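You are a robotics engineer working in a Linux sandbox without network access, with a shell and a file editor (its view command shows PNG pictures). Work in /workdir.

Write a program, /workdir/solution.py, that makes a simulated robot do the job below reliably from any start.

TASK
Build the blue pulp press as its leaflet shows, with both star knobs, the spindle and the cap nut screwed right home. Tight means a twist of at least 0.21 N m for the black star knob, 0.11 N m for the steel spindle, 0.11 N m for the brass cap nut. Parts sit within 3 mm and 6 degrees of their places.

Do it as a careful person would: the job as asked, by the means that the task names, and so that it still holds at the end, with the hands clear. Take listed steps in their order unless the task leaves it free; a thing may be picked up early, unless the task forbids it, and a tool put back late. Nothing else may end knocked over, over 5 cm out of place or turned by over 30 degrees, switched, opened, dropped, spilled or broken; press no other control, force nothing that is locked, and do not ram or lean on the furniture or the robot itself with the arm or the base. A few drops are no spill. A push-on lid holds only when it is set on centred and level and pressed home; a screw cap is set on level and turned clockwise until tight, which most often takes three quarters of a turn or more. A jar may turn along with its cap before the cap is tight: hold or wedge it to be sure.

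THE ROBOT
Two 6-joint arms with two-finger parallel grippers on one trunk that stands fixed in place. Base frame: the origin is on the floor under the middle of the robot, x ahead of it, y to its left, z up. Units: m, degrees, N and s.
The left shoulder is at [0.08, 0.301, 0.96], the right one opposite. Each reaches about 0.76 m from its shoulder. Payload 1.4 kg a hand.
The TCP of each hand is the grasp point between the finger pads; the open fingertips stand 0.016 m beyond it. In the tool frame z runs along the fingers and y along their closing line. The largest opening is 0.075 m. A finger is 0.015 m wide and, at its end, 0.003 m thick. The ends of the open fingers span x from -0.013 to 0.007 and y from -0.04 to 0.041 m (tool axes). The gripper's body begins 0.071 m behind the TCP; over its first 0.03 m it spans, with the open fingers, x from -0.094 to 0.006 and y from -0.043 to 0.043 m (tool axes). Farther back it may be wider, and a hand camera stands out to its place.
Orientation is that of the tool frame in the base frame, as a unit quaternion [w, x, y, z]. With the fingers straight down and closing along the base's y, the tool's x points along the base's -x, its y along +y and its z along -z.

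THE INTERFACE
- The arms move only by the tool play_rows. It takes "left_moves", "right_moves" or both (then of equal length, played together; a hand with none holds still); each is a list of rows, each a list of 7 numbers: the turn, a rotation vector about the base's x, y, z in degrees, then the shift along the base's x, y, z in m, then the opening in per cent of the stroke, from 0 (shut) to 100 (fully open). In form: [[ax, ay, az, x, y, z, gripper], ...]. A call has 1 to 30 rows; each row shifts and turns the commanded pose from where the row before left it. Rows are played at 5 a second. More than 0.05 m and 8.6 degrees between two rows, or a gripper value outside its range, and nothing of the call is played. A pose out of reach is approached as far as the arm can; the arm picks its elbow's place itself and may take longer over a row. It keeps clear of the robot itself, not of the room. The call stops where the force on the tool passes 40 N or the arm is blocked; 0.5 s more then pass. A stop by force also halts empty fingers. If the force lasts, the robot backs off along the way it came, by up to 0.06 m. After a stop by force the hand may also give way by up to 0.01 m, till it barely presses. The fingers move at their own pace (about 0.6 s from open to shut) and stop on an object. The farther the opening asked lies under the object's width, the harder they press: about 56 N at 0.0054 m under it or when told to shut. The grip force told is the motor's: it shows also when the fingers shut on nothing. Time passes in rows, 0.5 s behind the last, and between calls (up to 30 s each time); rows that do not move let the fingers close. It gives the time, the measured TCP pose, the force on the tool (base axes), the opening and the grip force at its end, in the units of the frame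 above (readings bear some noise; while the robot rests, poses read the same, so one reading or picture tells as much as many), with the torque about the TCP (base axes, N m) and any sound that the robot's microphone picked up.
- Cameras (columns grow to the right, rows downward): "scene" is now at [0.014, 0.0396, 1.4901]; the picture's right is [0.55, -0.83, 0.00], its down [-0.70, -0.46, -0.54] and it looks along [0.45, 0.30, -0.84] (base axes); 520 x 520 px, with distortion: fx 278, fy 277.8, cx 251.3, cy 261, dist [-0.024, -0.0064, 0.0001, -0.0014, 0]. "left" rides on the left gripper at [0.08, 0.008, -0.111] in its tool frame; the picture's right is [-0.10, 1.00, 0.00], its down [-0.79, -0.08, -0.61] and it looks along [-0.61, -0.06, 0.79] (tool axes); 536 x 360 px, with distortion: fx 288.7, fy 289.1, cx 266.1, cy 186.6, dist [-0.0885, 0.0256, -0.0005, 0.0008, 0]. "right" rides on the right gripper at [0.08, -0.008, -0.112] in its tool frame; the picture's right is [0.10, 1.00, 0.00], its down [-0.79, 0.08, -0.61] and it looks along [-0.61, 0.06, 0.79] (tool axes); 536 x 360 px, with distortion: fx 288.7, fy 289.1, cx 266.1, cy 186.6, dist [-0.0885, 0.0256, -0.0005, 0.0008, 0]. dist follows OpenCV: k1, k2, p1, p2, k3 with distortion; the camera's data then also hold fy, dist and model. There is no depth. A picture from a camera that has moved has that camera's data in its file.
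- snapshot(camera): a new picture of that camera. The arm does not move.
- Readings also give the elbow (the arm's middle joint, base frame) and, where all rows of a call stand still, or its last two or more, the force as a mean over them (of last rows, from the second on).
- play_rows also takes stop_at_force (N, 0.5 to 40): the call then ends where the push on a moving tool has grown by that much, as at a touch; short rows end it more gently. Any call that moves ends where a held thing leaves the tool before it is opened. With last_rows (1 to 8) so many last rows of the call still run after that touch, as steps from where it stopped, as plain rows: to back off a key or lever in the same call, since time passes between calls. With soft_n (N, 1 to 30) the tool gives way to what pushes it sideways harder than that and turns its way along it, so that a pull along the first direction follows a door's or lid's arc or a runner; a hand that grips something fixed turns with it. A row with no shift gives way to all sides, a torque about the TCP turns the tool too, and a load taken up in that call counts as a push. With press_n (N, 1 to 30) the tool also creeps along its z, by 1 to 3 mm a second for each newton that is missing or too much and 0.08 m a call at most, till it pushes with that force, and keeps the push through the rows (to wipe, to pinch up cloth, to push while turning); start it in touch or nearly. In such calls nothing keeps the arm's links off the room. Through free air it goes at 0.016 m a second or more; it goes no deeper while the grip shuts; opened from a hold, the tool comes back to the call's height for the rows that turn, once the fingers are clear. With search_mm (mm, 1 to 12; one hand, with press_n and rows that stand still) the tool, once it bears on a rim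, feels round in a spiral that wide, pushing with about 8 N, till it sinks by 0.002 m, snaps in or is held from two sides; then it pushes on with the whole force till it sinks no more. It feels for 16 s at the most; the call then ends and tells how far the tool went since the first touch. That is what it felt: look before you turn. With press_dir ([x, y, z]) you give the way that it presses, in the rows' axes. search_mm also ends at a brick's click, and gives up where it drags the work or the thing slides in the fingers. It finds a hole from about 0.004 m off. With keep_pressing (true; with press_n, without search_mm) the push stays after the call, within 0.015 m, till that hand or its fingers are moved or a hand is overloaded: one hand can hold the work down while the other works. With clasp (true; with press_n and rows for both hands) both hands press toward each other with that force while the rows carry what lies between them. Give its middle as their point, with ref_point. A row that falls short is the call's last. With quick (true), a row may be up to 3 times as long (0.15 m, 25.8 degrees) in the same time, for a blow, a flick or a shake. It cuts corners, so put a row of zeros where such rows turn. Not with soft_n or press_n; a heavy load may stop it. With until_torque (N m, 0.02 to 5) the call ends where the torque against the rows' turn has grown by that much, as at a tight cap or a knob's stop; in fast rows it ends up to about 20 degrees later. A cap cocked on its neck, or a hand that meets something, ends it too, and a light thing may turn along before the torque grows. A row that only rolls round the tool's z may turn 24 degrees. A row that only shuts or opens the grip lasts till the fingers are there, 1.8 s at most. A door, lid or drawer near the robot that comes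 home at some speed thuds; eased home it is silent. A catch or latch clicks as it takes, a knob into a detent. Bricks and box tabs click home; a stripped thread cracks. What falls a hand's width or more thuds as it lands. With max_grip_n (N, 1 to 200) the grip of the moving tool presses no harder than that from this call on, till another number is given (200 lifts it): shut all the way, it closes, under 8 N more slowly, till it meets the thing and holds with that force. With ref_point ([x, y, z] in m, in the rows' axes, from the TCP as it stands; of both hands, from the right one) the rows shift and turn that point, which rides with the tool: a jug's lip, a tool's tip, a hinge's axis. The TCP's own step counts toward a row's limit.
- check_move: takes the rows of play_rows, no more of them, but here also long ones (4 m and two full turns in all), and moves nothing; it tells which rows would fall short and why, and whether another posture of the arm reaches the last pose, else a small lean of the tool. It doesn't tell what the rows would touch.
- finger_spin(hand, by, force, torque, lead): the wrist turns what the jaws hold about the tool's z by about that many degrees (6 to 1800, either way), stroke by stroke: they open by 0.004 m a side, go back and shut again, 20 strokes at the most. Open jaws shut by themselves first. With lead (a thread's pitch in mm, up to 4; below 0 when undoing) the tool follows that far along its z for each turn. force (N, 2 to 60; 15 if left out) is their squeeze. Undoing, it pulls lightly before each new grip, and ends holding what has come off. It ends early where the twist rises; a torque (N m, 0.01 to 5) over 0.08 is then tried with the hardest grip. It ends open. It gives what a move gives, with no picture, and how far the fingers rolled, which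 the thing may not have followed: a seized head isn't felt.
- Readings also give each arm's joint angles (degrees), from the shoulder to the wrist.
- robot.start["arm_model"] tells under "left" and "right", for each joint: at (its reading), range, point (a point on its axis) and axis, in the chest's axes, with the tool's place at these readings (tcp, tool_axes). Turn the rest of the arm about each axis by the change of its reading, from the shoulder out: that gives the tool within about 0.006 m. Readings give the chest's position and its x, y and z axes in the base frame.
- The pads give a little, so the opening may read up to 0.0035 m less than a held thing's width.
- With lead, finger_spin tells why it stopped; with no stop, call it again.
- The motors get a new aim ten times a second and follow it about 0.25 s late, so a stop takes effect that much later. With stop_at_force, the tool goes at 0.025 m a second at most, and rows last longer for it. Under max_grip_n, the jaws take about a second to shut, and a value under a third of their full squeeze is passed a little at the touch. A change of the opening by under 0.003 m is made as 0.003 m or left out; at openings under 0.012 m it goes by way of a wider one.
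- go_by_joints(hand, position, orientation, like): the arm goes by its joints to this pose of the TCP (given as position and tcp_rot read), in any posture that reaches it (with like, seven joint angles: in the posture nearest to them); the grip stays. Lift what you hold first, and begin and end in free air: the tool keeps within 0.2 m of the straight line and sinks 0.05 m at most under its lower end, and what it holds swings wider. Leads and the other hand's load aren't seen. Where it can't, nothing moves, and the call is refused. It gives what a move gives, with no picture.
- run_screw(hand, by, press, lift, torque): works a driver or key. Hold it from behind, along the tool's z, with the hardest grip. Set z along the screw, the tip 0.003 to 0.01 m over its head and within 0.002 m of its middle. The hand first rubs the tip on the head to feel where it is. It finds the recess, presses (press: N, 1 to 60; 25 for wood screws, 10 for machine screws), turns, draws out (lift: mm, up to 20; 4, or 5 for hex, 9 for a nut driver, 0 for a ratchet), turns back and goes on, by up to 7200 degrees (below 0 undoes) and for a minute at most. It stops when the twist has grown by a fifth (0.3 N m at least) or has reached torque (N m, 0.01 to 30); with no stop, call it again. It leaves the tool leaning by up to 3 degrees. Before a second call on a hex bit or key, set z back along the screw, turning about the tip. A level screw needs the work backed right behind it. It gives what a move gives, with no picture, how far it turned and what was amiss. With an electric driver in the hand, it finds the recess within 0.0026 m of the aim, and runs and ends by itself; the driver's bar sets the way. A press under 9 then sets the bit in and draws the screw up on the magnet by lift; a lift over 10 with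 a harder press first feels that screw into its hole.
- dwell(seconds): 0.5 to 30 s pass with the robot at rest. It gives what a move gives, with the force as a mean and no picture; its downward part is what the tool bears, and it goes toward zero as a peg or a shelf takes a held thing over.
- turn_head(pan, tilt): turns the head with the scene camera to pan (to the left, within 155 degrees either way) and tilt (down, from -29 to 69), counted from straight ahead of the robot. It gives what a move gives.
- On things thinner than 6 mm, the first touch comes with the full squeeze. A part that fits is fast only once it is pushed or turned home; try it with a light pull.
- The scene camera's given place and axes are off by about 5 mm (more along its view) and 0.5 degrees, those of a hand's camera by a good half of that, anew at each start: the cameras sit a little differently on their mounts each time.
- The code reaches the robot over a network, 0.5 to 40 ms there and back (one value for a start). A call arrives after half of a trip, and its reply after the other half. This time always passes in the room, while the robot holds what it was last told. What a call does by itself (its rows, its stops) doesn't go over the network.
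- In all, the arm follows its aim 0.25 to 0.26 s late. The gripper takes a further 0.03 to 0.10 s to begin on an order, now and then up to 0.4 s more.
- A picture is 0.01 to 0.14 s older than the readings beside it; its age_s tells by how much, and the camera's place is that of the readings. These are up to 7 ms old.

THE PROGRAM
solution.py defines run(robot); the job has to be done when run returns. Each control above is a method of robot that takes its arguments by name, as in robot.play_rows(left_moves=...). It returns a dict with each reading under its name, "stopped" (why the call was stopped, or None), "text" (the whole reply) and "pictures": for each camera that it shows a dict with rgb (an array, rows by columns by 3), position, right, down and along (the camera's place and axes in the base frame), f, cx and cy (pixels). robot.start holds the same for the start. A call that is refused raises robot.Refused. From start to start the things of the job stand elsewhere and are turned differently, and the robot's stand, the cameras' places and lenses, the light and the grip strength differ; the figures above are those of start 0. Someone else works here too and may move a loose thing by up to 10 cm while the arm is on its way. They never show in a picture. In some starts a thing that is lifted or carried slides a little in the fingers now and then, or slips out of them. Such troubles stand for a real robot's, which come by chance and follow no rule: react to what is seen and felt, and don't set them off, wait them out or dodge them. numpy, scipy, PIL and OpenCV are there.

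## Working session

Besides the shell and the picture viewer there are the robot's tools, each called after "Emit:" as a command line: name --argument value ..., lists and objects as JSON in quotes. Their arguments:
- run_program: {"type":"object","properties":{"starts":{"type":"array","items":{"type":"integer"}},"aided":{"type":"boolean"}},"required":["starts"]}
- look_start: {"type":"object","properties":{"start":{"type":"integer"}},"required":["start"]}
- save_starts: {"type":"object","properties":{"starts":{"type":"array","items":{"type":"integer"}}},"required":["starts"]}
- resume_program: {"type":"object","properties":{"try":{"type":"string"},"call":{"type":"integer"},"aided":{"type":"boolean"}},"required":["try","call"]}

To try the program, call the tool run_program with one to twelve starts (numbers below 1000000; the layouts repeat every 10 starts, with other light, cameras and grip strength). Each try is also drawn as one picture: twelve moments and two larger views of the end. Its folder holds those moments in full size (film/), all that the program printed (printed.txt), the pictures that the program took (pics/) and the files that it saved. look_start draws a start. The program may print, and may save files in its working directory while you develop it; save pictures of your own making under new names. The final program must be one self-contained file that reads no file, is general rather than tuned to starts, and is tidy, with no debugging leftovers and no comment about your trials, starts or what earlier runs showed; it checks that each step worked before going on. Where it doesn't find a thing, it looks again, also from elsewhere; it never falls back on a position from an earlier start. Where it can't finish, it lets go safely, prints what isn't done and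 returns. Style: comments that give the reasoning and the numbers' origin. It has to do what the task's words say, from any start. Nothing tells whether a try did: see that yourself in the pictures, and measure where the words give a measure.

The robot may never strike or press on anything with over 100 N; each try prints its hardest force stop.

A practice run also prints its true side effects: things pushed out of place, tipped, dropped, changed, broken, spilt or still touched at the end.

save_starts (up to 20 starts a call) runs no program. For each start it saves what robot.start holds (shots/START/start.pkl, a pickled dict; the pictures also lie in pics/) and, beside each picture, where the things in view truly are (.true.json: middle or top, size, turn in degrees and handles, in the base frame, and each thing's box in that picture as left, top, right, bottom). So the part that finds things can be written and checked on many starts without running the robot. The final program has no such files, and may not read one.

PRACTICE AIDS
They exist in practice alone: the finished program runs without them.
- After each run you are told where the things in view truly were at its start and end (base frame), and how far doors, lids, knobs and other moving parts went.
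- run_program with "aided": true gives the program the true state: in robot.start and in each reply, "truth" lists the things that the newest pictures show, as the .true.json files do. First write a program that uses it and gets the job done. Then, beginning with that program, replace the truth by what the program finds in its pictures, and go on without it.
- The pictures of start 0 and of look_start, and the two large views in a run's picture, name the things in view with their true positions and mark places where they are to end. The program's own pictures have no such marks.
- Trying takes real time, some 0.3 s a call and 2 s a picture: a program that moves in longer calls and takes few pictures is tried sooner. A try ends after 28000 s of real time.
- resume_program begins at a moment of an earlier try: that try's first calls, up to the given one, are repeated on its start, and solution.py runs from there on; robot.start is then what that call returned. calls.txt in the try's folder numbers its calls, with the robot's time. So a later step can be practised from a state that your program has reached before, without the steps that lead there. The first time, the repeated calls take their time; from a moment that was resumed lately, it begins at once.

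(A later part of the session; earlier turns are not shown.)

```bash
cd /workdir && cat src/85_screwing.py src/90_run.py src/50_arm.py
```

```text
# ------------------------------------------------------------------------------ screwing
# The tilted hand swings round the part's axis, lets go, swings back and grips again.

LIGHT_GRIP, FIRM_GRIP = 15, 45      # N; the first slips at about 0.2 N m and so can't strip a thread
DOWNWARD = np.array([0, 0, 0, 0, 0, -2.0])      # N, to let a thread catch
WRIST_FRICTION = 0.2    # N m: the most that the twist reads while a part turns freely
WIND_UP = 0.045         # N m for each degree that the aim runs ahead of a part that is stuck


class Screwing(Handling):

    def screw(self, thing, seat):
        """Runs a part down in quick, light strokes. Within the pictures' error of its seat,
        or where it stops sinking, it is turned step by step with a firm grip till it's tight."""
        part = PARTS[thing.name]
        pitch, limit = part.pitch * MM, WRIST_FRICTION + 2 * part.tight
        arm, grasp, spins = self.plan_strokes(thing, seat)
        self.surround(arm, thing, grasp, spins[0] - spin_of(thing, seat.T), 0.014)

        def path(spins, pitch=0):
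            axis = pose(seat.T[:3, :3], thing.T[:3, 3])
            return arm.joints(axis @ shift(z=pitch * (spins - spins[0]) / 360) @ grasp.tool(spins))

        def spin():
            middle = spins.mean()
            return middle + bearing((inverse(seat.T) @ arm.hand.T @ inverse(grasp.tool(middle)))[:3, 0])

        bias, turned, unseen, seen = np.zeros(6), 0, 0, height(thing, seat)
        stalled = resisted = False
        while True:
            if turned > 360 * (part.thread / part.pitch + 4):
                raise Mishap(f"the {thing.name} turns and turns")
            to_go = 360 * (height(thing, seat) - 0.4 * MM) / pitch
            firm = stalled or to_go < 30
            arm.grip(0, FIRM_GRIP if firm else LIGHT_GRIP)
            if abs(arm.opening - part.width * MM) > 5 * MM:
                raise Mishap(f"the fingers missed the {thing.name}")
            start = aim = spin()
            try:
                if not firm:
                    end = max(spins[-1], start - to_go)
                    arm.move(path(np.linspace(start, end, len(spins)), pitch), 1.2, False, 2, DOWNWARD)
                while firm and aim > spins[-1] and (arm.twist < limit or aim == start):
                    aim -= np.clip((limit + 0.05 - max(arm.twist, 0)) / WIND_UP, 2, 4 if resisted else 8)
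                    arm.play(arm.aims_along(path(np.array([start, aim]), pitch)[1:], DOWNWARD), 2)
                    self.note("step", start - aim, start - spin(), arm.twist)
                # Tight is what a fresh grip turns no farther than the pads give.
                resisted = arm.twist > (limit if firm else WRIST_FRICTION)
                tight = firm and resisted and start - spin() < 20
            except Halted:
                resisted, tight = True, False       # the part has forced the fingers off it
            angle = start - spin()
            self.note("stroke", firm, resisted, angle, arm.twist, arm.opening, height(thing, seat))
            drop = min(pitch * angle / 360, max(height(thing, seat), 0))
            thing.T = thing.T @ shift(z=-drop) @ turn("z", -angle)
            turned, unseen = turned + max(angle, 30), unseen + max(angle, 30)
            if firm or resisted:
                arm.relax()
            arm.grip(grasp.gape(0.014))
            if not tight:
                Q = path(np.linspace(spin(), spins[0], len(spins)))
                arm.move(Q + np.outer(np.linspace(0, 1, len(Q)), bias), 1.2, False, 1)
                bias += 0.5 * (Q[-1] - arm.q).clip(-1, 1)
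            stalled = firm or resisted
            if resisted or unseen > 300:
                arm.play([], 2)
                thing.T = upright(thing, seat, height(thing, seat))
                self.eye_on(arm, thing, 1)
                self.note("high", gap(seat.T, thing.T))
                sunk, seen = seen - height(thing, seat), height(thing, seat)
                stalled = resisted or (seen < 2 * MM and sunk < 0.4 * pitch * unseen / 360)
                unseen = 0
            if tight:
                break
            ready = arm.pose(path(spins[:1])[0])
            if np.abs(gap(arm.hand.T, ready) / FAIR).max() > 2.2:
                arm.trim(ready, FAIR * [1, 1, 2, 1.6, 1.6, 0.6], PINCH, 4)
        arm.rise(top(thing) - carried(arm.hand.T, PINCH)[2] + 0.035)
        self.check_seat([arm], thing, seat, 0)


# ------------------------------------------------------------------------------- the job

class Job(Screwing):

    def __init__(self, robot):
        super().__init__(robot)
        self.placed, self.started, self.missing, self.carry = [], set(), [], None

    def order(self):
        """The parts and their seats, in the order of the leaflet."""
        hosts = {"base": self.base}
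        for name, part in PARTS.items():
            if self.lacking(name):
                raise Mishap(f"a {name} is nowhere to be seen")
            # Of two like parts, each goes to the rod on its own side.
            alike = sorted(self.named(name), key=lambda t: t.T[:3, 3] @ self.base.T[:3, 0])
            for thing, place in zip(alike, part.seats):
                yield thing, Frame(place, hosts[part.host])
                hosts[name] = thing

    def hemmed_in(self, steps):
        """The parts that no hand will get at with ease, once the press has grown to their turn."""
        places, found = {thing: thing.local for thing, _ in steps}, []
        for thing, seat in steps:
            found += [thing] * int(self.holds(thing, thing.T).max() < 0.12)
            thing.local = seat.T
        for thing, place in places.items():
            thing.local = place
        return found

    def build(self):
        steps = list(self.order())
        awkward = self.hemmed_in(steps)
        for thing, seat in steps:
            if thing in awkward:
                self.persevere(lambda: thing not in self.hemmed_in(steps) or self.fetch(thing, seat),
                               thing, seat, 5)
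        for thing, seat in steps:
            if not self.persevere(lambda: self.advance(thing, seat), thing, seat, 12):
                raise Mishap(f"the {thing.name} could not be fitted")
            self.placed.append(thing.name)

    def persevere(self, step, thing, seat, tries):
        """Repeats a step till it reports success, starting afresh after each mishap."""
        trouble, self.setbacks = None, 0
        for _ in range(tries):
            try:
                if trouble:
                    self.recover(thing, seat)
                    trouble = None
                if step():
                    return True
            except Mishap as mishap:
                trouble, self.setbacks = mishap, self.setbacks + 1
                print(f"{mishap}; trying again".capitalize())
                self.note("mishap", mishap)
                if isinstance(mishap, Lost):
                    self.miss(mishap.thing)
        if trouble:
            self.recover(thing, seat)
        return False

    def fetch(self, thing, seat):
        """Moves a part to a handier place before its turn. Tells whether that is all that
        can be done for it now."""
        place, host = seat.local, PARTS[thing.name].host
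        while host != "base":       # its hosts are not in their places yet
            place, host = PARTS[host].seats[0] @ place, PARTS[host].host
        self.carry = self.plan(thing, Frame(place, self.base), early=True)
        if self.carry:
            self.take(thing, self.carry)
            self.set_down(self.carry)
            return True
        stroke = self.plan_rake(thing)
        if stroke:
            self.rake(thing, *stroke)
        return not stroke

    def advance(self, thing, seat):
        """One carry, and the screwing if it was the last. Tells whether the part is home."""
        if thing not in self.started:
            self.carry = self.plan(thing, seat)
            if self.carry is None:
                stroke = not thing.parent and self.plan_rake(thing)
                if not stroke:
                    raise Lost(thing, f"no hand gets at the {thing.name}")
                self.rake(thing, *stroke)
                return False
            self.take(thing, self.carry)
            if self.carry.stop is not None:
                self.set_down(self.carry)
                return False
            self.insert(self.carry, seat)
            self.started.add(thing)
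        if PARTS[thing.name].thread:
            self.screw(thing, seat)
        return True

    def free_hand(self, arm, seat):
        """Gets a hand out of a tight spot, and notices if it has lost its part."""
        thing, rise = arm.held, 0.04
        if thing:
            arm.play([], 4)     # fingers that have lost their part take a moment to shut
        if thing and arm.opening < arm.gripped / 2:
            thing.attach(None)
            arm.held = None
            self.miss(thing)
        elif thing and near_seat(thing, seat):
            rise = max(PARTS[thing.name].entry * MM + 0.02 - height(thing, seat), 0.01)
        if not arm.held and arm.asked == 0:
            arm.grip(arm.opening + 0.012)
        if self.clearance(arm, arm.q[None], arm.riders())[0] < ROOMY - MM:
            arm.rise(rise)

    def miss(self, thing):
        if thing not in self.missing:
            self.missing.append(thing)

    def recover(self, part, seat):
        """Empties the hands, and looks for whatever is not where it was thought to be."""
        for arm in self.arms:
            self.free_hand(arm, seat)
        for arm in self.arms:
            if arm.held:
                self.park(self.other(arm))
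                try:
                    self.check_hold(arm)
                except Mishap:
                    self.miss(arm.held)
                aside = self.plan(arm.held, seat, self.carry)
                if aside is None:
                    raise Mishap(f"there is no room to put the {arm.held.name} down")
                self.set_down(aside)
        while self.missing:
            thing = self.missing[0]
            self.started.discard(thing)
            if not (thing is part and near_seat(thing, seat) and self.find_at_seat(thing, seat)):
                self.find_again(thing)
            elif self.sits(thing, seat, PARTS[thing.name].thread * MM):
                self.settle(thing, seat, PARTS[thing.name].thread * MM)
                self.started.add(thing)
            self.missing.pop(0)

    def finish(self):
        """Leaves the hands empty and clear, and says what isn't done."""
        for arm in self.arms:
            for _ in range(3):
                try:
                    self.let_go(arm)
                    self.draw_back()
                    self.park(arm)
                    break
                except Mishap as mishap:
                    print(f"While clearing away: {mishap}")
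        wanted = collections.Counter({name: len(part.seats) for name, part in PARTS.items()})
        undone = list((wanted - collections.Counter(self.placed)).elements())
        print("Not done: " + ", ".join(undone) if undone else "The press is built.")

    def let_go(self, arm):
        """Lowers what a hand still holds till something bears it, and opens the fingers."""
        while arm.held:
            before = arm.hand.T[2, 3]
            with contextlib.suppress(Halted):
                arm.move(arm.line(shift(z=-0.015) @ arm.hand.T), 0.2, free=False)
            if before - arm.hand.T[2, 3] < 0.008:
                self.release(arm, None, 0.05)
        if arm.asked == 0:
            arm.grip(arm.opening + 0.012)


def run(robot):
    job = Job(robot)
    try:
        job.survey()
        job.build()
    except Mishap as mishap:
        print(f"Gave up: {mishap}")
    finally:
        job.finish()


# ----------------------------------------------------------------------- moving an arm

class Mishap(Exception):
    """A step went wrong in a way that a fresh attempt may put right."""


class Halted(Mishap):
    """The robot has ended a move early."""


class Lost(Mishap):
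    """A thing has to be looked for before the next attempt."""

    def __init__(self, thing, why):
        super().__init__(why)
        self.thing = thing


class Arm:
    """One arm, driven joint by joint.

    The robot follows rows of tool poses, but its errors belong to the joints: each reads a
    fixed angle wrong (`offset`) and trails its aim by its friction, and the whole arm sits a
    little askew on the trunk (`stand`). So all motion is planned in true joint angles, and
    the aim leads each moving joint by the lag that it will have.
    """

    PLAY = np.array([0.18, 0.06, 0, 0.03, 0.09, 0.07])      # a link trails its motor by this
    SCATTER = np.array([0.04, 0.1, 0.1, 0.35, 0.25, 0.2])   # of a joint's smallest moves

    def __init__(self, robot, name):
        self.robot, self.name, self.side = robot, name, SIDES[name]
        self.offset, self.held, self.gripped = np.zeros(6), None, 0
        self.stand = self.usual_stand = np.eye(4)
        self.learnt = np.zeros((2, 6))      # lag beyond the usual, going down and going up
        self.way, self.reading, self.trail = np.ones(6), 0, 0
        self.read(robot.start)
        self.aim, self.asked = self.reading, WIDEST
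        self.mount = inverse(self.hand.T) @ camera_pose(robot.start["pictures"][name])

    def read(self, reply):
        w, x, y, z = reply[self.name + "_tcp_rot"]
        T = pose(Rotation.from_quat([x, y, z, w]).as_matrix(), reply[self.name + "_position"])
        before, self.reading = self.reading, joints_for(self.side, T)
        self.trail = np.clip(self.trail + self.reading - before, -self.PLAY, self.PLAY)
        self.posture = reply[self.name + "_joint angles"]
        self.opening = max(reply[self.name + "_grip_width"], 0)
        self.twist = reply[self.name + "_moment"][2]    # against a clockwise turn, from above
        self.renew()

    def renew(self):
        """A new frame for the hand, so that earlier pictures keep theirs."""
        self.q = self.reading + self.offset - self.trail
        self.hand = Frame(self.pose(self.q))
        if self.held:
            self.held.parent = self.hand

    def believe(self):
        """Keeps, for the moves near here, what a picture has shown of the hand's pose."""
        self.stand = self.hand.T @ inverse(tool_pose(self.side, self.q))

    def pose(self, q):
        return self.stand @ tool_pose(self.side, q)

    def joints(self, T):
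        return joints_for(self.side, inverse(self.stand) @ T)

    def balls(self, q, *riders):
        centres, radii = arm_balls(self.side, q, *riders)
        return carried(self.stand, centres), radii

    def leeway(self, q):
        return leeway(q - self.offset)

    def lead(self, q, way, push=np.zeros(6)):
        """Degrees by which the aim must lead joints that move `way` (1, -1, or 0 to rest in
        the middle of their friction). The shoulder's friction grows with the reach. `push`
        is a twist and a force to bear on the work, besides the weight of what is held."""
        T = self.pose(q)
        reach = norm((T[:3, 3] - shoulder(self.side))[:2])
        friction = np.array([0.45, 0.3 + 2.4 * reach, 1.0, 0.8, 0.85, 0.8])
        if self.held:
            weight = np.array([0, 0, PARTS[self.held.name].weight])
            lever = carried(T @ self.held.local, self.held.shape.centre) - T[:3, 3]
            push = push + np.r_[np.cross(lever, weight), weight]
        effort = jacobian(self.side, q).T @ np.r_[push[:3], np.degrees(push[3:])] / STIFFNESS
        learnt = self.learnt.mean(0) + way * (self.learnt[1] - self.learnt[0]) / 2
        return way * (friction + self.PLAY) + learnt + effort

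    def play(self, aims, rest=0, **options):
        """Sends aims (joint angles as read) as rows, split to stay within a row's limits."""
        grip, rows = 100 * self.asked / WIDEST, []
        aims = attainable(np.reshape(aims, (-1, 6)))
        poses = tool_pose(self.side, np.array([self.aim, *aims]))
        for step in gap(poses[:-1], poses[1:]) if len(aims) else ():
            n = 1 + int(max(norm(step[:3]) / 8.55, norm(step[3:]) / 0.049))
            rows += [[*(step / n), grip]] * n
        rows += [[0] * 6 + [grip]] * rest
        calls = -(-len(rows) // 30)
        for i in range(calls):
            part = rows[i * len(rows) // calls:(i + 1) * len(rows) // calls]
            try:
                reply = self.robot.play_rows(**{self.name + "_moves": part}, **options)
            except self.robot.Refused as refusal:
                self.rebase()
                raise Halted(f"the {self.name} arm refused a move: {refusal}")
            self.read(reply)
            fell_short = len(aims) and "out of reach" in reply["text"]
            if reply["stopped"] or fell_short or "leant on" in reply["text"]:
                self.rebase()
                raise Halted(f"the {self.name} arm {reply['stopped'] or 'was hindered'}")
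        if len(aims):
            self.aim = aims[-1]

    def rebase(self):
        """Rows count from the robot's own aim, which isn't known after a call that ended early,
        and drifts by some mm over many calls. A move by the joints, to where the arm is
        anyway, sets it anew."""
        self.aim = attainable(self.reading + self.lead(self.q, np.zeros(6)))
        T = tool_pose(self.side, self.aim)
        x, y, z, w = Rotation.from_matrix(T[:3, :3]).as_quat()
        try:
            self.read(self.robot.go_by_joints(hand=self.name, position=T[:3, 3].tolist(),
                                              orientation=[w, x, y, z], like=list(self.posture)))
        except self.robot.Refused:
            self.aim = self.reading

    def aims_along(self, path, push=np.zeros(6)):
        """The aims for a path of true angles. Friction holds a joint best that has under 0.1
        degrees to go in all, if its aim leaves it in peace."""
        aims, reached, way = [], self.q, np.zeros(6)
        for q in path:
            moves = np.abs(q - reached) > np.where((q - reached) * way > 0, 0, 0.1)
            way = np.where(moves, np.sign(q - reached), way)
            reached = np.where(moves, q, reached)
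            aims.append(np.where(way, reached - self.offset, self.reading)
                        + self.lead(q, way, push))
        self.way = way
        return aims

    def paced(self, corners, pace):
        """Rows through the corners that start and end gently. At a pace of 1 the fastest
        row takes the hand 35 mm or turns a joint 7 degrees."""
        Q = np.array([self.q, *corners])
        steps = np.diff(Q, axis=0)
        travel = [norm(jacobian(self.side, q + d / 2)[3:] @ d) for q, d in zip(Q, steps)]
        cost = np.maximum(np.array(travel) / 0.035, np.abs(steps).max(1) / 7) / pace + 1e-6
        run = np.r_[0, np.cumsum(cost)]
        rows = np.arange(4 + int(run[-1])) + 0.5
        done = np.cumsum(np.minimum(np.minimum(rows / 3, rows[::-1] / 4), 1))
        return np.stack([np.interp(run[-1] * done / done[-1], run, q) for q in Q.T], 1)

    def move(self, corners, pace=1.0, free=True, rest=3, push=np.zeros(6)):
        """Moves through joint angles. In free air, what is left over teaches the lags."""
        path = self.paced(corners, pace)
        lately = path[-1] - (path[-5] if len(path) > 4 else self.q)
        self.play(self.aims_along(path, push), rest)
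        if free:
            self.learn(path[-1], lately * self.way > 0.4, 0.5)

    def relax(self):
        """Puts the aims in the middle of the joints' friction, where nothing creeps."""
        self.play([self.reading + self.lead(self.q, np.zeros(6))])

    def learn(self, goal, joints, gain):
        miss = np.clip(goal - self.q, -1, 1) * joints
        self.learnt[(self.way > 0).astype(int), np.arange(6)] += gain * miss
        self.learnt = self.learnt.clip(-1.5, 1.5)

    def trim(self, goal, slack, point=np.zeros(3), tries=12):
        """Nudges the tool's `point` to within `slack` (a twist) of its place at the pose
        `goal`. A joint sticks and then jumps, so only those move whose gain outweighs their
        scatter (which grows by a fifth of the step), and from rest they are first aimed a
        little short. Returns what is left, in units of the slack."""
        subsets = np.array(list(itertools.product((False, True), repeat=6)))
        way, short = np.zeros(6), np.zeros(6)
        for tried in range(tries + 1):
            here = self.hand.T @ shift(*point)
            miss = gap(here, goal @ shift(*point)) / slack
            if np.abs(miss).max() < 1 or tried == tries:
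                break
            J = jacobian(self.side, self.q, here[:3, 3]) / slack[:, None]
            lever, Js = norm(J.T), J * subsets[:, None]
            Jt = np.swapaxes(Js, 1, 2)
            moves = np.linalg.solve(Jt @ Js + np.diag((0.2 * lever) ** 2), Jt @ miss[:, None])[..., 0]
            cost = (norm(moves @ J.T - miss) ** 2
                    + norm(lever * np.hypot(subsets * self.SCATTER, 0.2 * moves)) ** 2)
            step = moves[1 + cost[1:].argmin()]
            going_on, way = np.sign(step) == way, np.sign(step)
            rested = self.reading + self.lead(self.q, 0.75 * way) + 0.7 * step
            creep = self.aim + way * np.maximum(0.8 * np.abs(step), 0.06 + short)
            before = self.q
            self.play([np.where(going_on & (way != 0), creep, rested)], 2)
            short = np.where((self.q - before) * way < 0.05, 0.08, 0)
        self.relax()
        return np.abs(miss).max()

    def sunk(self, q, depth, point):
        """The angles q with the shoulder moved so far that the tool's `point` is lower."""
        rate = jacobian(self.side, q, carried(self.pose(q), point))[5, 1]
        return q - [0, depth / rate, 0, 0, 0, 0]

    def sink(self, depth, point):
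        """The last millimetres down are left to the shoulder, while friction holds the other
        joints: that way nothing jumps aside."""
        self.move([self.sunk(self.q, depth, point)], 0.05, free=False)

    def line(self, goal):
        """Joint angles along a straight line from here to a tool pose."""
        twist = gap(self.hand.T, goal)
        n = 2 + int(max(norm(twist[3:]) / 0.01, norm(twist[:3]) / 4))
        return self.joints(nudged(self.hand.T, np.outer(np.linspace(0, 1, n)[1:], twist)))

    def rise(self, height, pace=0.3):
        """Straight up, as far as the joints allow."""
        path = self.line(shift(z=height) @ self.hand.T)
        path = path[np.cumprod(self.leeway(path) > -2) > 0]
        if len(path):
            self.move(path, pace, free=False)

    def grip(self, opening, force=200):
        self.asked = min(opening, WIDEST)
        self.play([], 1, max_grip_n=force)

    def riders(self, opening=None):
        """Balls for the fingers and for what they hold, in the tool's frame."""
        balls = finger_balls(self.opening if opening is None else opening)
        if self.held:
            skin = carried(self.held.local, self.held.shape.skin)
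            balls = np.r_[balls, np.c_[skin, np.zeros(len(skin))]]
        return balls


def camera_pose(picture):
    axes = np.array([picture["right"], picture["down"], picture["along"]]).T
    return squared(pose(axes, picture["position"]))
```

```bash
cd /workdir && cat src/20_parts.py src/30_kinematics.py && cat build.py dev/cfg.py dev/t_go.py dev/t_drop.py dev/log.py ed.py
```

```text
# ------------------------------------------------------------------------ the press
# Sizes in mm, measured in close pictures of the parts. Each part's origin is the middle
# of its underside as it sits in the press. The base's x runs through both rods and its
# tongue points along -y.

RODS = (-75, 75)
ROD_TOP = 176
CUP_RING = -82.4

SHAPES = {
    "base": Shape(
        Prism(0, 11.5, box(-97.7, 97.7, -53.7, 53.7, 18), seen="bt"),
        Prism(0, 11.5, box(-30.8, 30.8, -112.7, 0, 18), seen="bt"),
        Tube(11.5, 16.8, 24.5, 22.4, at=at(y=CUP_RING), seen="o"),
        Tube(11.5, 46, 39.2, top=30.3, seen="bs"),
        Tube(46, 52.5, 48.4, seen=""),
        Tube(46, 61, 51.7, 48.2, seen="btos"),
        *[Tube(11.5, 62, 15.4, top=11.9, at=at(x)) for x in RODS],
        *[Tube(62, ROD_TOP, 4, at=at(x), seen="ts") for x in RODS]),
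    "cup": Shape(Tube(1.4, 32.4, 20, 19.9, top=23, seen="btos"), Tube(0, 2, 19, seen="")),
    "dish": Shape(
        Tube(0, 21.6, 46, 43, seen="btos"), Tube(0, 4, 43, seen="t"), Tube(4, 13, 3, seen="s"),
        Tube(45, 74.8, 6.8, 3.2, at=at(z=7.7) @ turn("x", 90), seen="tos"),
        *[Prism(4, 12, box(35, 43, -4, 4), at=turn("z", a), seen="")
          for a in (45, 135, 225, 315)]),
    "disc": Shape(Tube(0, 14, 29, 4.1)),
    "basket": Shape(Tube(0, 60, 34, 31)),
    "ram": Shape(Tube(0, 8, 30), Tube(8, 60, 10.6)),
    "pillar": Shape(Tube(0, 80, 10, 5.3)),
    "yoke": Shape(
        Prism(0, 18, box(-66, -10, -10, 10), seen="bt"),
        Prism(0, 18, box(10, 66, -10, 10), seen="bt"),
        Tube(0, 18, 17.9, 8, seen="bts"), Tube(18, 22, 13, 9, seen="btos"),
        *[Tube(0, 18, 14.9, 4.5, at=at(x)) for x in RODS]),
    "knob": Shape(
        Prism(7, 21, rounded([(10.8 * np.sin(a), -10.8 * np.cos(a))
                              for a in np.radians(range(0, 360, 72))], 5.7)),
        Tube(0, 7, 9, seen="bs"), Tube(20.5, 21, 4, seen="t")),
    "spindle": Shape(
        Tube(0, 2, 4.8, top=6.4, seen="b"), Tube(2, 36.2, 6.5, seen="s"), Tube(36.2, 51.6, 14.2),
        Tube(51.6, 74.4, 4.9, seen="ts"), Tube(74.4, 86, 2.8, seen="ts")),
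    "wheel": Shape(Tube(0.5, 7.5, 40, 31), Tube(0, 23.7, 13.1, 5.4, seen="tos")),
    "nut": Shape(Tube(0, 12, 12.5), Tube(12, 15.8, 11.1, top=9, seen="s"),
                 Tube(15.8, 19.6, 9, top=3, seen="s")),
    "holder": Shape(
        Prism(0, 7.5, box(-26, 26, -75, 75, 6), seen="bt"),
        Tube(7.5, 47, 14, 8, at=at(y=52), seen="btos"),
        *[Tube(7.5, 30, 3.5, at=at(y=y), seen="") for y in (-4, -54)]),
    "leaflet": Shape(
        Prism(-8, 0, box(-213, 213, -5, 320), at=at(z=6) @ turn("x", 56), seen=""),
        Outline([(-213, 100, 0), (-213, 0, 0), (213, 0, 0), (213, 100, 0)],
                at=at(z=6) @ turn("x", 52))),
}


class Part(NamedTuple):
    """How a part is held and where it goes; lengths in mm."""
    pinch: float        # height at which the fingers take it
    width: float        # its width there
    squeeze: float      # N
    weight: float       # N, from its size and material
    host: str           # the part that guides it to its place
    seats: list         # that place, in the host's frame
    entry: float        # height over the seat at which the host begins to guide it
    play: float         # how far off centre it still goes in
    turns: int = 0      # how many turned positions look and fit alike; 0 for a round part
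    thread: float = 0   # height over the seat at which it stops sliding and must be turned
    pitch: float = 0
    tight: float = 0    # N m, as the task asks


# In the order of the leaflet.
PARTS = {
    "cup": Part(24, 45, 12, 0.2, "base", [at(y=CUP_RING, z=11.5)], 5.3, 2),
    "dish": Part(16, 6, 40, 0.8, "base", [at(z=52.5)], 8.5, 2, turns=1),
    "disc": Part(12.5, 58, 25, 0.3, "dish", [at(z=4)], 9, 1),
    "basket": Part(48, 68, 25, 0.8, "dish", [at(z=4)], 14, 1),
    "ram": Part(54, 21, 30, 0.3, "basket", [at(z=14)], 46, 1),
    "pillar": Part(60, 20, 30, 0.5, "base", [at(x, z=62) for x in RODS], ROD_TOP - 62, 1.3),
    "yoke": Part(15, 36, 40, 0.8, "base", [at(z=142)], ROD_TOP - 142, 0.8, turns=2),
    "knob": Part(15.5, 32, 20, 0.2, "base", [at(x, z=160) for x in RODS], ROD_TOP - 160, 1,
                 thread=7.5, pitch=1.25, tight=0.21),
    "spindle": Part(46, 29, 30, 0.8, "yoke", [at(z=-10.2)], 32.2, 1, thread=11.4, pitch=2, tight=0.11),
    "wheel": Part(21, 26, 30, 0.4, "spindle", [at(z=52)], 34, 1),
    "nut": Part(14, 25, 20, 0.3, "spindle", [at(z=76)], 10, 1, thread=6, pitch=1, tight=0.11),
}


# ----------------------------------------------------------------------- the arms' build
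# From robot.start["arm_model"]. Of the seven joints that are read, the third never moves;
# the other six are: swing, shoulder, elbow, and the wrist's pitch, yaw and roll.
# `side` is 1 for the left arm and -1 for the right, its mirror image.

SIDES = {"left": 1, "right": -1}
LOWEST = np.array([-148, -88, 2, -88, 2, -118.0])
HIGHEST = np.array([173, 118, 175, 88, 178, 118.0])
UPPER_ARM, FOREARM, WRIST = 0.264, np.hypot(0.245, 0.06), 0.074
CROOK = np.degrees(np.arctan2(0.06, 0.245))     # the elbow's reading with the arm straight
TOOL = shift(0.044, 0, 0.1663)                  # the TCP, from where yaw and roll axes meet
STIFFNESS = np.radians([80, 80, 80, 10, 10, 10])    # N m a degree, from force against lag
DOWN = turn("y", 180)                           # fingers down, camera towards -x
WIDEST = 0.075


def shoulder(side):
    return np.array([0.06, 0.3 * side, 0.96])


def links(side, q):
    """The frames that follow the six joints. Each link lies along its frame's z."""
    q = np.moveaxis(q, -1, 0)
    swing = shift(*shoulder(side)) @ turn("z", -side * q[0])
    upper = swing @ shift(0.02) @ turn("y", q[1])
    fore = upper @ shift(z=UPPER_ARM) @ turn("y", q[2] - CROOK)
    pitch = fore @ shift(z=FOREARM) @ turn("y", q[3] + CROOK)
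    yaw = pitch @ shift(z=WRIST) @ turn("x", -side * (q[4] - 90))
    return swing, upper, fore, pitch, yaw, yaw @ turn("z", -side * q[5])


def tool_pose(side, q):
    return links(side, q)[5] @ TOOL


def jacobian(side, q, point=None):
    """The tool's twist (at `point`, else at the TCP) for one degree of each joint."""
    frames = links(side, q)
    point = (frames[5] @ TOOL)[:3, 3] if point is None else point
    columns = []
    for T, axis, sign in zip(frames, (2, 1, 1, 1, 0, 2), (-side, 1, 1, 1, -side, -side)):
        w = sign * T[:3, axis]
        columns.append(np.r_[w, np.radians(np.cross(w, point - T[:3, 3]))])
    return np.array(columns).T


def joints_for(side, T):
    """Joint angles for a tool pose, elbow up. Out of reach, the arm comes out straight."""
    x, z = T[..., :3, 0], T[..., :3, 2]
    wrist = (T @ inverse(TOOL))[..., :3, 3] - shoulder(side)
    swing = turn("z", bearing(wrist))
    out, across = swing[..., :3, 0], swing[..., :3, 1]
    pitch = np.arctan2((z * out).sum(-1), z[..., 2]) % (2 * np.pi)
    a = norm(wrist[..., :2]) - 0.02 - WRIST * np.sin(pitch)
    b = wrist[..., 2] - WRIST * np.cos(pitch)
    bend = np.arccos(np.clip((a * a + b * b - UPPER_ARM ** 2 - FOREARM ** 2)
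                             / (2 * UPPER_ARM * FOREARM), -1, 1))
    lift = np.arctan2(a, b) - np.arctan2(FOREARM * np.sin(bend),
                                         UPPER_ARM + FOREARM * np.cos(bend))
    yaw = np.arccos(np.clip(-side * (z * across).sum(-1), -1, 1))
    x0 = (swing @ turn("y", np.degrees(pitch)))[..., :3, 0]
    roll = -side * np.arctan2((np.cross(x0, x) * z).sum(-1), (x0 * x).sum(-1))
    lift, bend, pitch, yaw, roll = np.degrees([lift, bend, pitch, yaw, roll])
    return np.stack([-side * bearing(wrist), lift, bend + CROOK,
                     pitch - lift - bend - CROOK, yaw, roll], -1)


def attainable(q):
    """The nearest angles that the robot is sure to accept as an aim."""
    return np.clip(q, np.maximum(LOWEST + 0.5, [-180, -180, CROOK + 6, -180, -180, -180]),
                   HIGHEST - 0.5)


def leeway(q):
    """Degrees to the nearest joint limit. An elbow within 10 degrees of straight counts as
    one, for there the robot's own solution strays, and so does a wrist near gimbal lock."""
    low = np.maximum(LOWEST, [-180, -180, CROOK + 10, -180, 15, -180])
    high = np.minimum(HIGHEST, [180, 180, 180, 180, 165, 180])
    return np.minimum(q - low, high - q).min(-1)


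# The hand in its tool frame, in mm, measured in pictures. A finger is a wedge; its sections
# are (z, back edge's x, thickness), and its front face lies at x = 7.
FINGER = [(16, -6, 3), (-12, -30, 7.5), (-54, -67, 25), (-70, -80, 25)]
# The left hand's finger outlines as its camera sees them, y counted from each pad's face.
FINGER_OUTLINES = {
    -1: [(-38, -1.1, -22.4), (-5.6, 0.6, 13.9), (5.7, 0, 16.3), (7.1, -2.2, 15.7),
         (7.1, -7.1, -11.6), (6.9, -24.8, -53.4), (7, -24.7, -61)],
    1: [(-29.8, 1, -13.6), (-5.9, 0.2, 14.9), (5.5, 0.6, 17.1), (6.8, 2.9, 16.5),
        (7.2, 7.6, -11.7), (6.5, 24, -49.2), (4.7, 25.3, -66)]}


def hand_shape(opening):
    """Fingers and rail, for what they hide."""
    solids = [Prism(-90, -66, box(-94, 8, -50, 50), seen="")]
    for sign in (-1, 1):
        for pair in zip(FINGER, FINGER[1:]):
            solids.append(Hull([(x, sign * y, z) for z, back, thick in pair
                                for x in (back - 1, 8) for y in (0, thick + 1)],
                               shift(y=sign * opening / 2)))
    return Shape(*solids)


def finger_outlines(side, opening):
    return Shape(*[Outline(np.array(line) * [1, side, 1], shift(y=sign * side * opening / 2))
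                   for sign, line in FINGER_OUTLINES.items()])


def finger_balls(opening):
    balls = []
    for z in (14, 7, -1, -11, -23, -37, -51, -63):
        back, thick = (np.interp(-z, [-f[0] for f in FINGER], [f[i] for f in FINGER])
                       for i in (1, 2))
        r = max(thick / 2, 2)
        for x in np.linspace(back + r, 7 - r, 3 if z > 5 else 4):
            balls += [(x, sign * (opening / MM / 2 + r), z, r) for sign in (-1, 1)]
    return np.array(balls) * MM


def body_balls(side):
    """Balls (x, y, z, radius) that cover the arm short of its fingers, link by link."""
    hand = [(x, y, -80, 13) for x in (-4, -24, -44, -64, -84) for y in (-34, -12, 12, 34)]
    hand += [(-44, 0, -105, 30), (-44, 0, -135, 30), (-82, 0, -97, 16),
             (87, 8 * side, -120, 19), (62, 6 * side, -123, 8), (45, 4 * side, -124, 8),
             (28, 3 * side, -125, 8), (10, 0, -125, 10)]
    upper = [(0, 0, z, 48) for z in (150, 205, 264)]
    fore = [(-58 * (1 - z / 252), 0, z, r) for z, r in (
        (0, 42), (45, 42), (90, 42), (130, 42), (165, 42), (198, 48), (226, 51), (252, 51))]
    pitch = [(0, 0, 74, 43), (-55, 0, 74, 45), (-45, 0, 30, 36)]
    return [np.array(b) * MM for b in (upper, fore, pitch, hand)]


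def arm_balls(side, q, extra=np.zeros((0, 4))):
    """The arm as balls in the base frame, with `extra` ones that ride on the tool."""
    frames = links(side, q)
    upper, fore, pitch, hand = body_balls(side)
    groups = [(frames[1], upper), (frames[2], fore), (frames[3], pitch),
              (frames[5] @ TOOL, np.r_[hand, extra])]
    return (np.concatenate([carried(T, b[:, :3]) for T, b in groups], -2),
            np.concatenate([b[:, 3] for _, b in groups]))


# The robot's own trunk: the beam, the housings of both shoulders and the post of its head.
TRUNK = Thing("trunk", Shape(
    Prism(700, 905, box(-70, 155, -430, 430), seen=""),
    *[Tube(900, 1010, 55, at=at(60, y), seen="") for y in (-300, 300)],
    Tube(900, 1450, 45, at=at(-30), seen="")), np.eye(4))
"""build.py [dev file ...]: joins src/ (and dev files) into solution.py"""
import glob,sys,os
def source(): return ''.join(open(f).read() for f in sorted(glob.glob('/workdir/src/*.py')))
if __name__=='__main__':
    s=source()+''.join('\n\n'+open(f).read() for f in sys.argv[1:])
    compile(s,'solution.py','exec');open('/workdir/solution.py','w').write(s);print(len(s.split('\n')),'lines')
    os.makedirs('/tmp/chk',exist_ok=True);os.system('cd /tmp/chk && python3 -c "import runpy;runpy.run_path(\'/workdir/solution.py\');print(\'imports\')"')
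LIMIT[0]=10000
SKIP={}
STRESS={88:'nut',85:'nut'}
DROP.update({81:dict(knob=(130,.06)),83:dict(cup=(90,.06)),84:dict(nut=(90,.06)),86:dict(basket=(90,.07)),80:dict(wheel=(25,.2)),88:dict(dish=(15,.15))})
SEATLOSS.update({80:['pillar'],87:['spindle','disc'],85:['yoke'],84:['wheel'],86:['nut']})
_advance=Job.advance
def advance(s,thing,seat):
    r=_advance(s,thing,seat)
    if r: say('   truth',truth_of(s,thing.name));checkpoint(s,thing.name)
    if r and thing.name==STRESS.get(START): STRESS.pop(START);stress(s,thing,seat,np.arange(2,40,2.5))
    return r
Job.advance=advance
def stress(s,thing,seat,levels):
    arm,grasp,spins=s.plan_strokes(thing,seat)
    s.surround(arm,thing,grasp,spins[0]-bearing((inverse(seat.T)@thing.T)[:3,0]),0.014)
    axis=pose(seat.T[:3,:3],thing.T[:3,3]);arm.grip(0,56);T0=arm.hand.T;k=arm.name
    try:
      for a in levels:
        q=arm.joints(axis@grasp.tool(spins[0]-a));arm.play(arm.aims_along([q]),3);r=s.robot.last
        say('   stress',a,'turned',round(-bearing((arm.hand.T@inverse(T0))[:3,0]),1),'M',r[k+'_moment'],'F',r[k+'_ft_force'],'w',arm.opening)
    except Halted:pass
    arm.relax();arm.grip(grasp.gape(.014));s.eye_on(arm,thing,1);say('   truth',truth_of(s,thing.name),truth_of(s,'base'));arm.rise(.045)
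_screw=Screwing.screw
def screw(s,thing,seat):
    say('   truth before',truth_of(s,thing.name));_screw(s,thing,seat)
Screwing.screw=screw
_check=Handling.check_seat
def check_seat(s,arms,thing,seat,rise):
    try:_check(s,arms,thing,seat,rise)
    except Mishap as e:
        say('   truth',truth_of(s,thing.name));raise
Handling.check_seat=check_seat
_order=Job.order
Job.order=lambda s:[x for x in _order(s) if x[0].name not in SKIP.get(START,())]
_eye=Handling.eye_on
def eye_on(s,arm,thing,reach):
    r=_eye(s,arm,thing,reach)
    if thing.parent or thing.name=='spindle': say('   true',truth_of(s,thing.name))
    return r
Handling.eye_on=eye_on
_again=Survey.find_again
def find_again(s,thing):
    try:_again(s,thing)
    finally:say('   truth',truth_of(s,thing.name),'believed',carried(thing.T,thing.shape.centre).round(3).tolist())
Survey.find_again=find_again
def run(robot):
    R=Tap(robot);s=None
    try:
        s=Job(R);V=s.survey()
        dump(dict(s=s,V=V,truth=list(R.truth.values()),moves=MOVES),'log.pkl');checkpoint(s,'survey')
        say([(t.name,t.T[:3,3].round(3).tolist()) for t in s.things])
        s.build()
    except Done as e:say('done',e)
    except Exception: say(traceback.format_exc())
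    try: s.finish()
    except Exception: say(traceback.format_exc())
    dump(dict(moves=MOVES,calls=R.calls),'calls.pkl')
DROP={};SEATLOSS={}
def let_fall(s,arm):
    arm.grip(arm.opening+.02);arm.play([],3);arm.rise(.05);arm.grip(0);arm.play([],3)
    raise Halted('forced drop')
_take=Handling.take
def take(s,thing,carry):
    _take(s,thing,carry);todo=DROP.get(START,{})
    if thing.name in todo:
        rot,high=todo.pop(thing.name);arm=carry.arm;c=carried(thing.T,thing.shape.centre);best=None
        P=s.bench;room=np.min([apart(t,P+5*MM*UP) for t in s.things if t is not thing],0)
        P=P[room>min(.06,room.max()-.015)];P=P[s.dice.integers(len(P),size=4000)]
        a=s.dice.uniform(0,1,4000)*s.dice.choice([-1,1],4000)*rot
        T=shift(P[:,0],P[:,1],s.table+high)@turn('z',s.dice.uniform(0,360,4000))@nudged(shift(*-c+arm.hand.T[:3,3])@pose(arm.hand.T[:3,:3],np.zeros(3)),np.zeros(6))
        R=nudged(np.eye(4),np.c_[np.outer(a,arm.hand.T[:3,1]),np.zeros((4000,3))])
        T=shift(P[:,0],P[:,1],s.table+high)@turn('z',s.dice.uniform(0,360,4000))@R@shift(*-c)@arm.hand.T
        Q=arm.joints(T);ok=arm.leeway(Q)>8;Q,a=Q[ok],a[ok];ok=s.clearance(arm,Q,arm.riders())>.02;Q,a=Q[ok],a[ok]
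        for k in np.argsort(-abs(a))[:6]:
            if s.travel(arm,Q[k],insist=False):say('FORCED DROP',thing.name,a[k],thing.T[:3,3]);break
        let_fall(s,arm)
Handling.take=take
_enter=Handling.enter
def enter(s,arm,tool,seat):
    r=_enter(s,arm,tool,seat);todo=SEATLOSS.get(START,[])
    if arm.held.name in todo:
        todo.remove(arm.held.name);say('FORCED LOSS',arm.held.name);arm.grip(arm.opening+.008);arm.play([],3);arm.rise(.06);arm.grip(0);arm.play([],3)
        raise Halted('forced loss')
    return r
Handling.enter=enter
_persevere=Job.persevere
def persevere(s,step,thing,seat,tries):
    try:r=_persevere(s,step,thing,seat,min(tries,8))
    except Mishap as e:r=False;say('   recover failed',e)
    if not r and tries>5:
        say('SKIPPED',thing.name);s.missing=[]
        for a in s.arms:s.let_go(a)
        if thing.name in('dish','yoke','spindle','basket'):return False
    return True
Job.persevere=persevere
import pickle, time, traceback, re, resource
np.set_printoptions(suppress=True,precision=2,linewidth=170)
class Done(Exception):pass
LIMIT=[3600]
class Tap:
    def __init__(s,robot):
        s.r=robot;s.start=robot.start;s.Refused=robot.Refused;s.calls=[];s.truth={};s.last=robot.start;s.t0=time.time();s.note(robot.start)
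    def note(s,r):
        T=r.get('truth') or []
        s.now=T
        for t in T: s.truth[(t['name'],tuple(np.round(t['centre'],3)))]=t
    def __getattr__(s,n):
        if n.startswith('__'): raise AttributeError(n)
        f=getattr(s.r,n)
        def g(**k):
            if time.time()-s.t0>LIMIT[0]: LIMIT[0]+=200;raise Done('wall limit')
            r=f(**k);s.note(r)
            if 't' in r and 'left_position' in r:s.last=r
            s.calls.append((n,k,{a:b for a,b in r.items() if a not in('pictures',)}))
            odd=[l for l in r.get('text','').split('\n') if re.search('sound|heard|thud|crack|click',l)]
            if r.get('stopped') or odd or 'out of reach' in r.get('text',''): say('   !',n,r.get('stopped'),odd,r.get('sound'),[(r.get(a+'_moment'),r.get(a+'_ft_force')) for a in SIDES if a+'_moves' in k])
            return r
        return g
    def __reduce__(s): return (dict,())
MOVES=[]
_move=Arm.move
def move(self,corners,pace=1.0,free=True,*a,**k):
    q0=self.q.copy();r=_move(self,corners,pace,free,*a,**k)
    MOVES.append(dict(arm=self.name,q0=q0,goal=np.array(corners[-1]),q=self.q.copy(),aim=self.aim.copy(),read=self.reading.copy(),way=self.way.copy(),free=free,held=self.held and self.held.name,rest=k.get('rest',3),pace=pace));return r
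Arm.move=move
def _gs(s): return {k:v for k,v in s.__dict__.items() if k!='slope'}
def _ss(s,d): s.__dict__.update(d);s.slope=slopes(s.rgb)
View.__getstate__=_gs;View.__setstate__=_ss
class Pk(pickle.Pickler):
    def persistent_id(s,o):
        if isinstance(o,Shape):
            for k,v in SHAPES.items():
                if v is o:return 'S'+k
        if o is TRUNK:return 'T'
        if isinstance(o,Tap):return 'R'
    def reducer_override(s,o):
        if isinstance(o,type) and o.__name__ in globals() and globals()[o.__name__] is o and o.__module__==Shape.__module__: return (eval,("__import__('builtins').SOL['%s']"%o.__name__,))
        return NotImplemented
import builtins;builtins.SOL=globals()
def dump(o,f):
    with open(f,'wb') as h: Pk(h).dump(o)
LOGF=open('dev.txt','w')
def say(*a): print(*a,file=LOGF,flush=True)
import os
os.makedirs('my',exist_ok=True)
def overlay(v,subjects,things,sc=2,gamma=0.8):
    im=cv2.resize((255*(v.rgb/255.)**gamma).astype(np.uint8),None,fx=sc,fy=sc,interpolation=cv2.INTER_CUBIC)
    for t in subjects:
        P,uv,n,sh=v.edges(t,things)
        if not len(P):continue
        d,w=v.match(uv,n,2)
        for p,ok in zip(uv,(abs(d)<1)&(w>0.1)):
            x,y=((p+.5)*sc-.5).round().astype(int);im[y:y+2,x:x+2]=(0,255,0) if ok else (255,0,0)
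    return im
NOTE=[0]
def fmt(x):
    if isinstance(x,np.ndarray) and x.shape==(6,): return str((x*[1,1,1,1e3,1e3,1e3]).round(1))
    if isinstance(x,(float,np.floating)): return '%.4f'%x if abs(x)<.1 else '%.2f'%x
    if isinstance(x,(tuple,list)): return ' '.join(map(fmt,x))
    return str(x)
def note(s,kind,*a):
    if a and (isinstance(a[0],View) or isinstance(a[0],list) and isinstance(a[0][0],View)):
        V=a[0] if isinstance(a[0],list) else [a[0]];S=a[1] if isinstance(a[1],list) else [a[1]];NOTE[0]+=1
        for i,v in enumerate(V): cv2.imwrite('my/%03d_%d.jpg'%(NOTE[0],i),overlay(v,S,s.things)[:,:,::-1])
        dump(dict(kind=kind,views=V,subjects=S,things=s.things,truth=s.robot.now,arms=s.arms),'my/%03d.pkl'%NOTE[0])
        a=('#%d'%NOTE[0],)+a[2:]
        if S[-1].parent in [x.hand for x in s.arms] and S[-1].name in PARTS: a+=('inhand',(carried(S[-1].local,[0,0,PARTS[S[-1].name].pinch*MM])*1e3).round(1),np.degrees(np.arctan2(-S[-1].local[0,2],-S[-1].local[2,2])).round(1))
    say('[%d]'%(len(s.robot.calls)+s.robot.base),kind,fmt(a))
Room.note=note
Tap.base=0
_trim=Arm.trim
def trim(s,goal,slack,point=np.zeros(3),*aa,**k):
    o=[];p=s.play
    def play(*a,**k):
        p(*a,**k);o.append((gap(s.hand.T@shift(*point),goal@shift(*point))[3:]*1e3).round(1).tolist())
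    o.append((gap(s.hand.T@shift(*point),goal@shift(*point))[3:]*1e3).round(1).tolist())
    s.play=play
    try: r=_trim(s,goal,slack,point,*aa,**k)
    finally: del s.play
    say('   trim',str(o[:-1]).replace(' ','').replace('],[',' '),'rot',gap(s.hand.T,goal)[:3].round(1));return r
Arm.trim=trim
def checkpoint(s,tag):
    n=len(s.robot.calls)+s.robot.base;dump(s,'my/at%d.pkl'%n);say('== checkpoint',tag,n,'t',s.robot.last['t'],'wall',round(time.time()-s.robot.t0),'cpu',round(time.process_time()),'MB',resource.getrusage(0).ru_maxrss//1000)
class Up(pickle.Unpickler):
    def persistent_load(s,k): return SHAPES[k[1:]] if k[0]=='S' else TRUNK if k=='T' else s.R
def restore(R,f):
    u=Up(open(f,'rb'));u.R=R;R.base=int(f.split('/at')[1][:-4]);return u.load()
def truth_of(s,name):
    return [(t['centre'],t.get('yaw'),t.get('tilt')) for t in s.robot.now if t['name'].endswith(name)]
START=int(os.getcwd().split('start')[-1].split('/')[0]) if 'start' in os.getcwd() else -1
say('start',START,os.getcwd())
def true_pose(s,name):
    """truth of the newest pictures, in the program's frame"""
    T=list(s.robot.truth.values());b=[t for t in T if t['name'].endswith('base')][-1];t=[t for t in T if t['name'].endswith(name)][-1]
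    TB=shift(*b['centre'][:2],.74)@turn('z',b['yaw']+0.)@at(y=29.5);c=np.array(t['centre'])
    P=shift(*c)@turn('z',t.get('yaw',0)+0.)@turn('y',-t['tilt'])@at(z=-43)
    return s.base.T@inverse(TB)@P
def sub(f,a,b,n=1):
    import glob
    f=glob.glob('/workdir/src/'+f+'*')[0] if f[0].isdigit() else '/workdir/'+f
    s=open(f).read();assert s.count(a)==n,(f,a,s.count(a));open(f,'w').write(s.replace(a,b))
```

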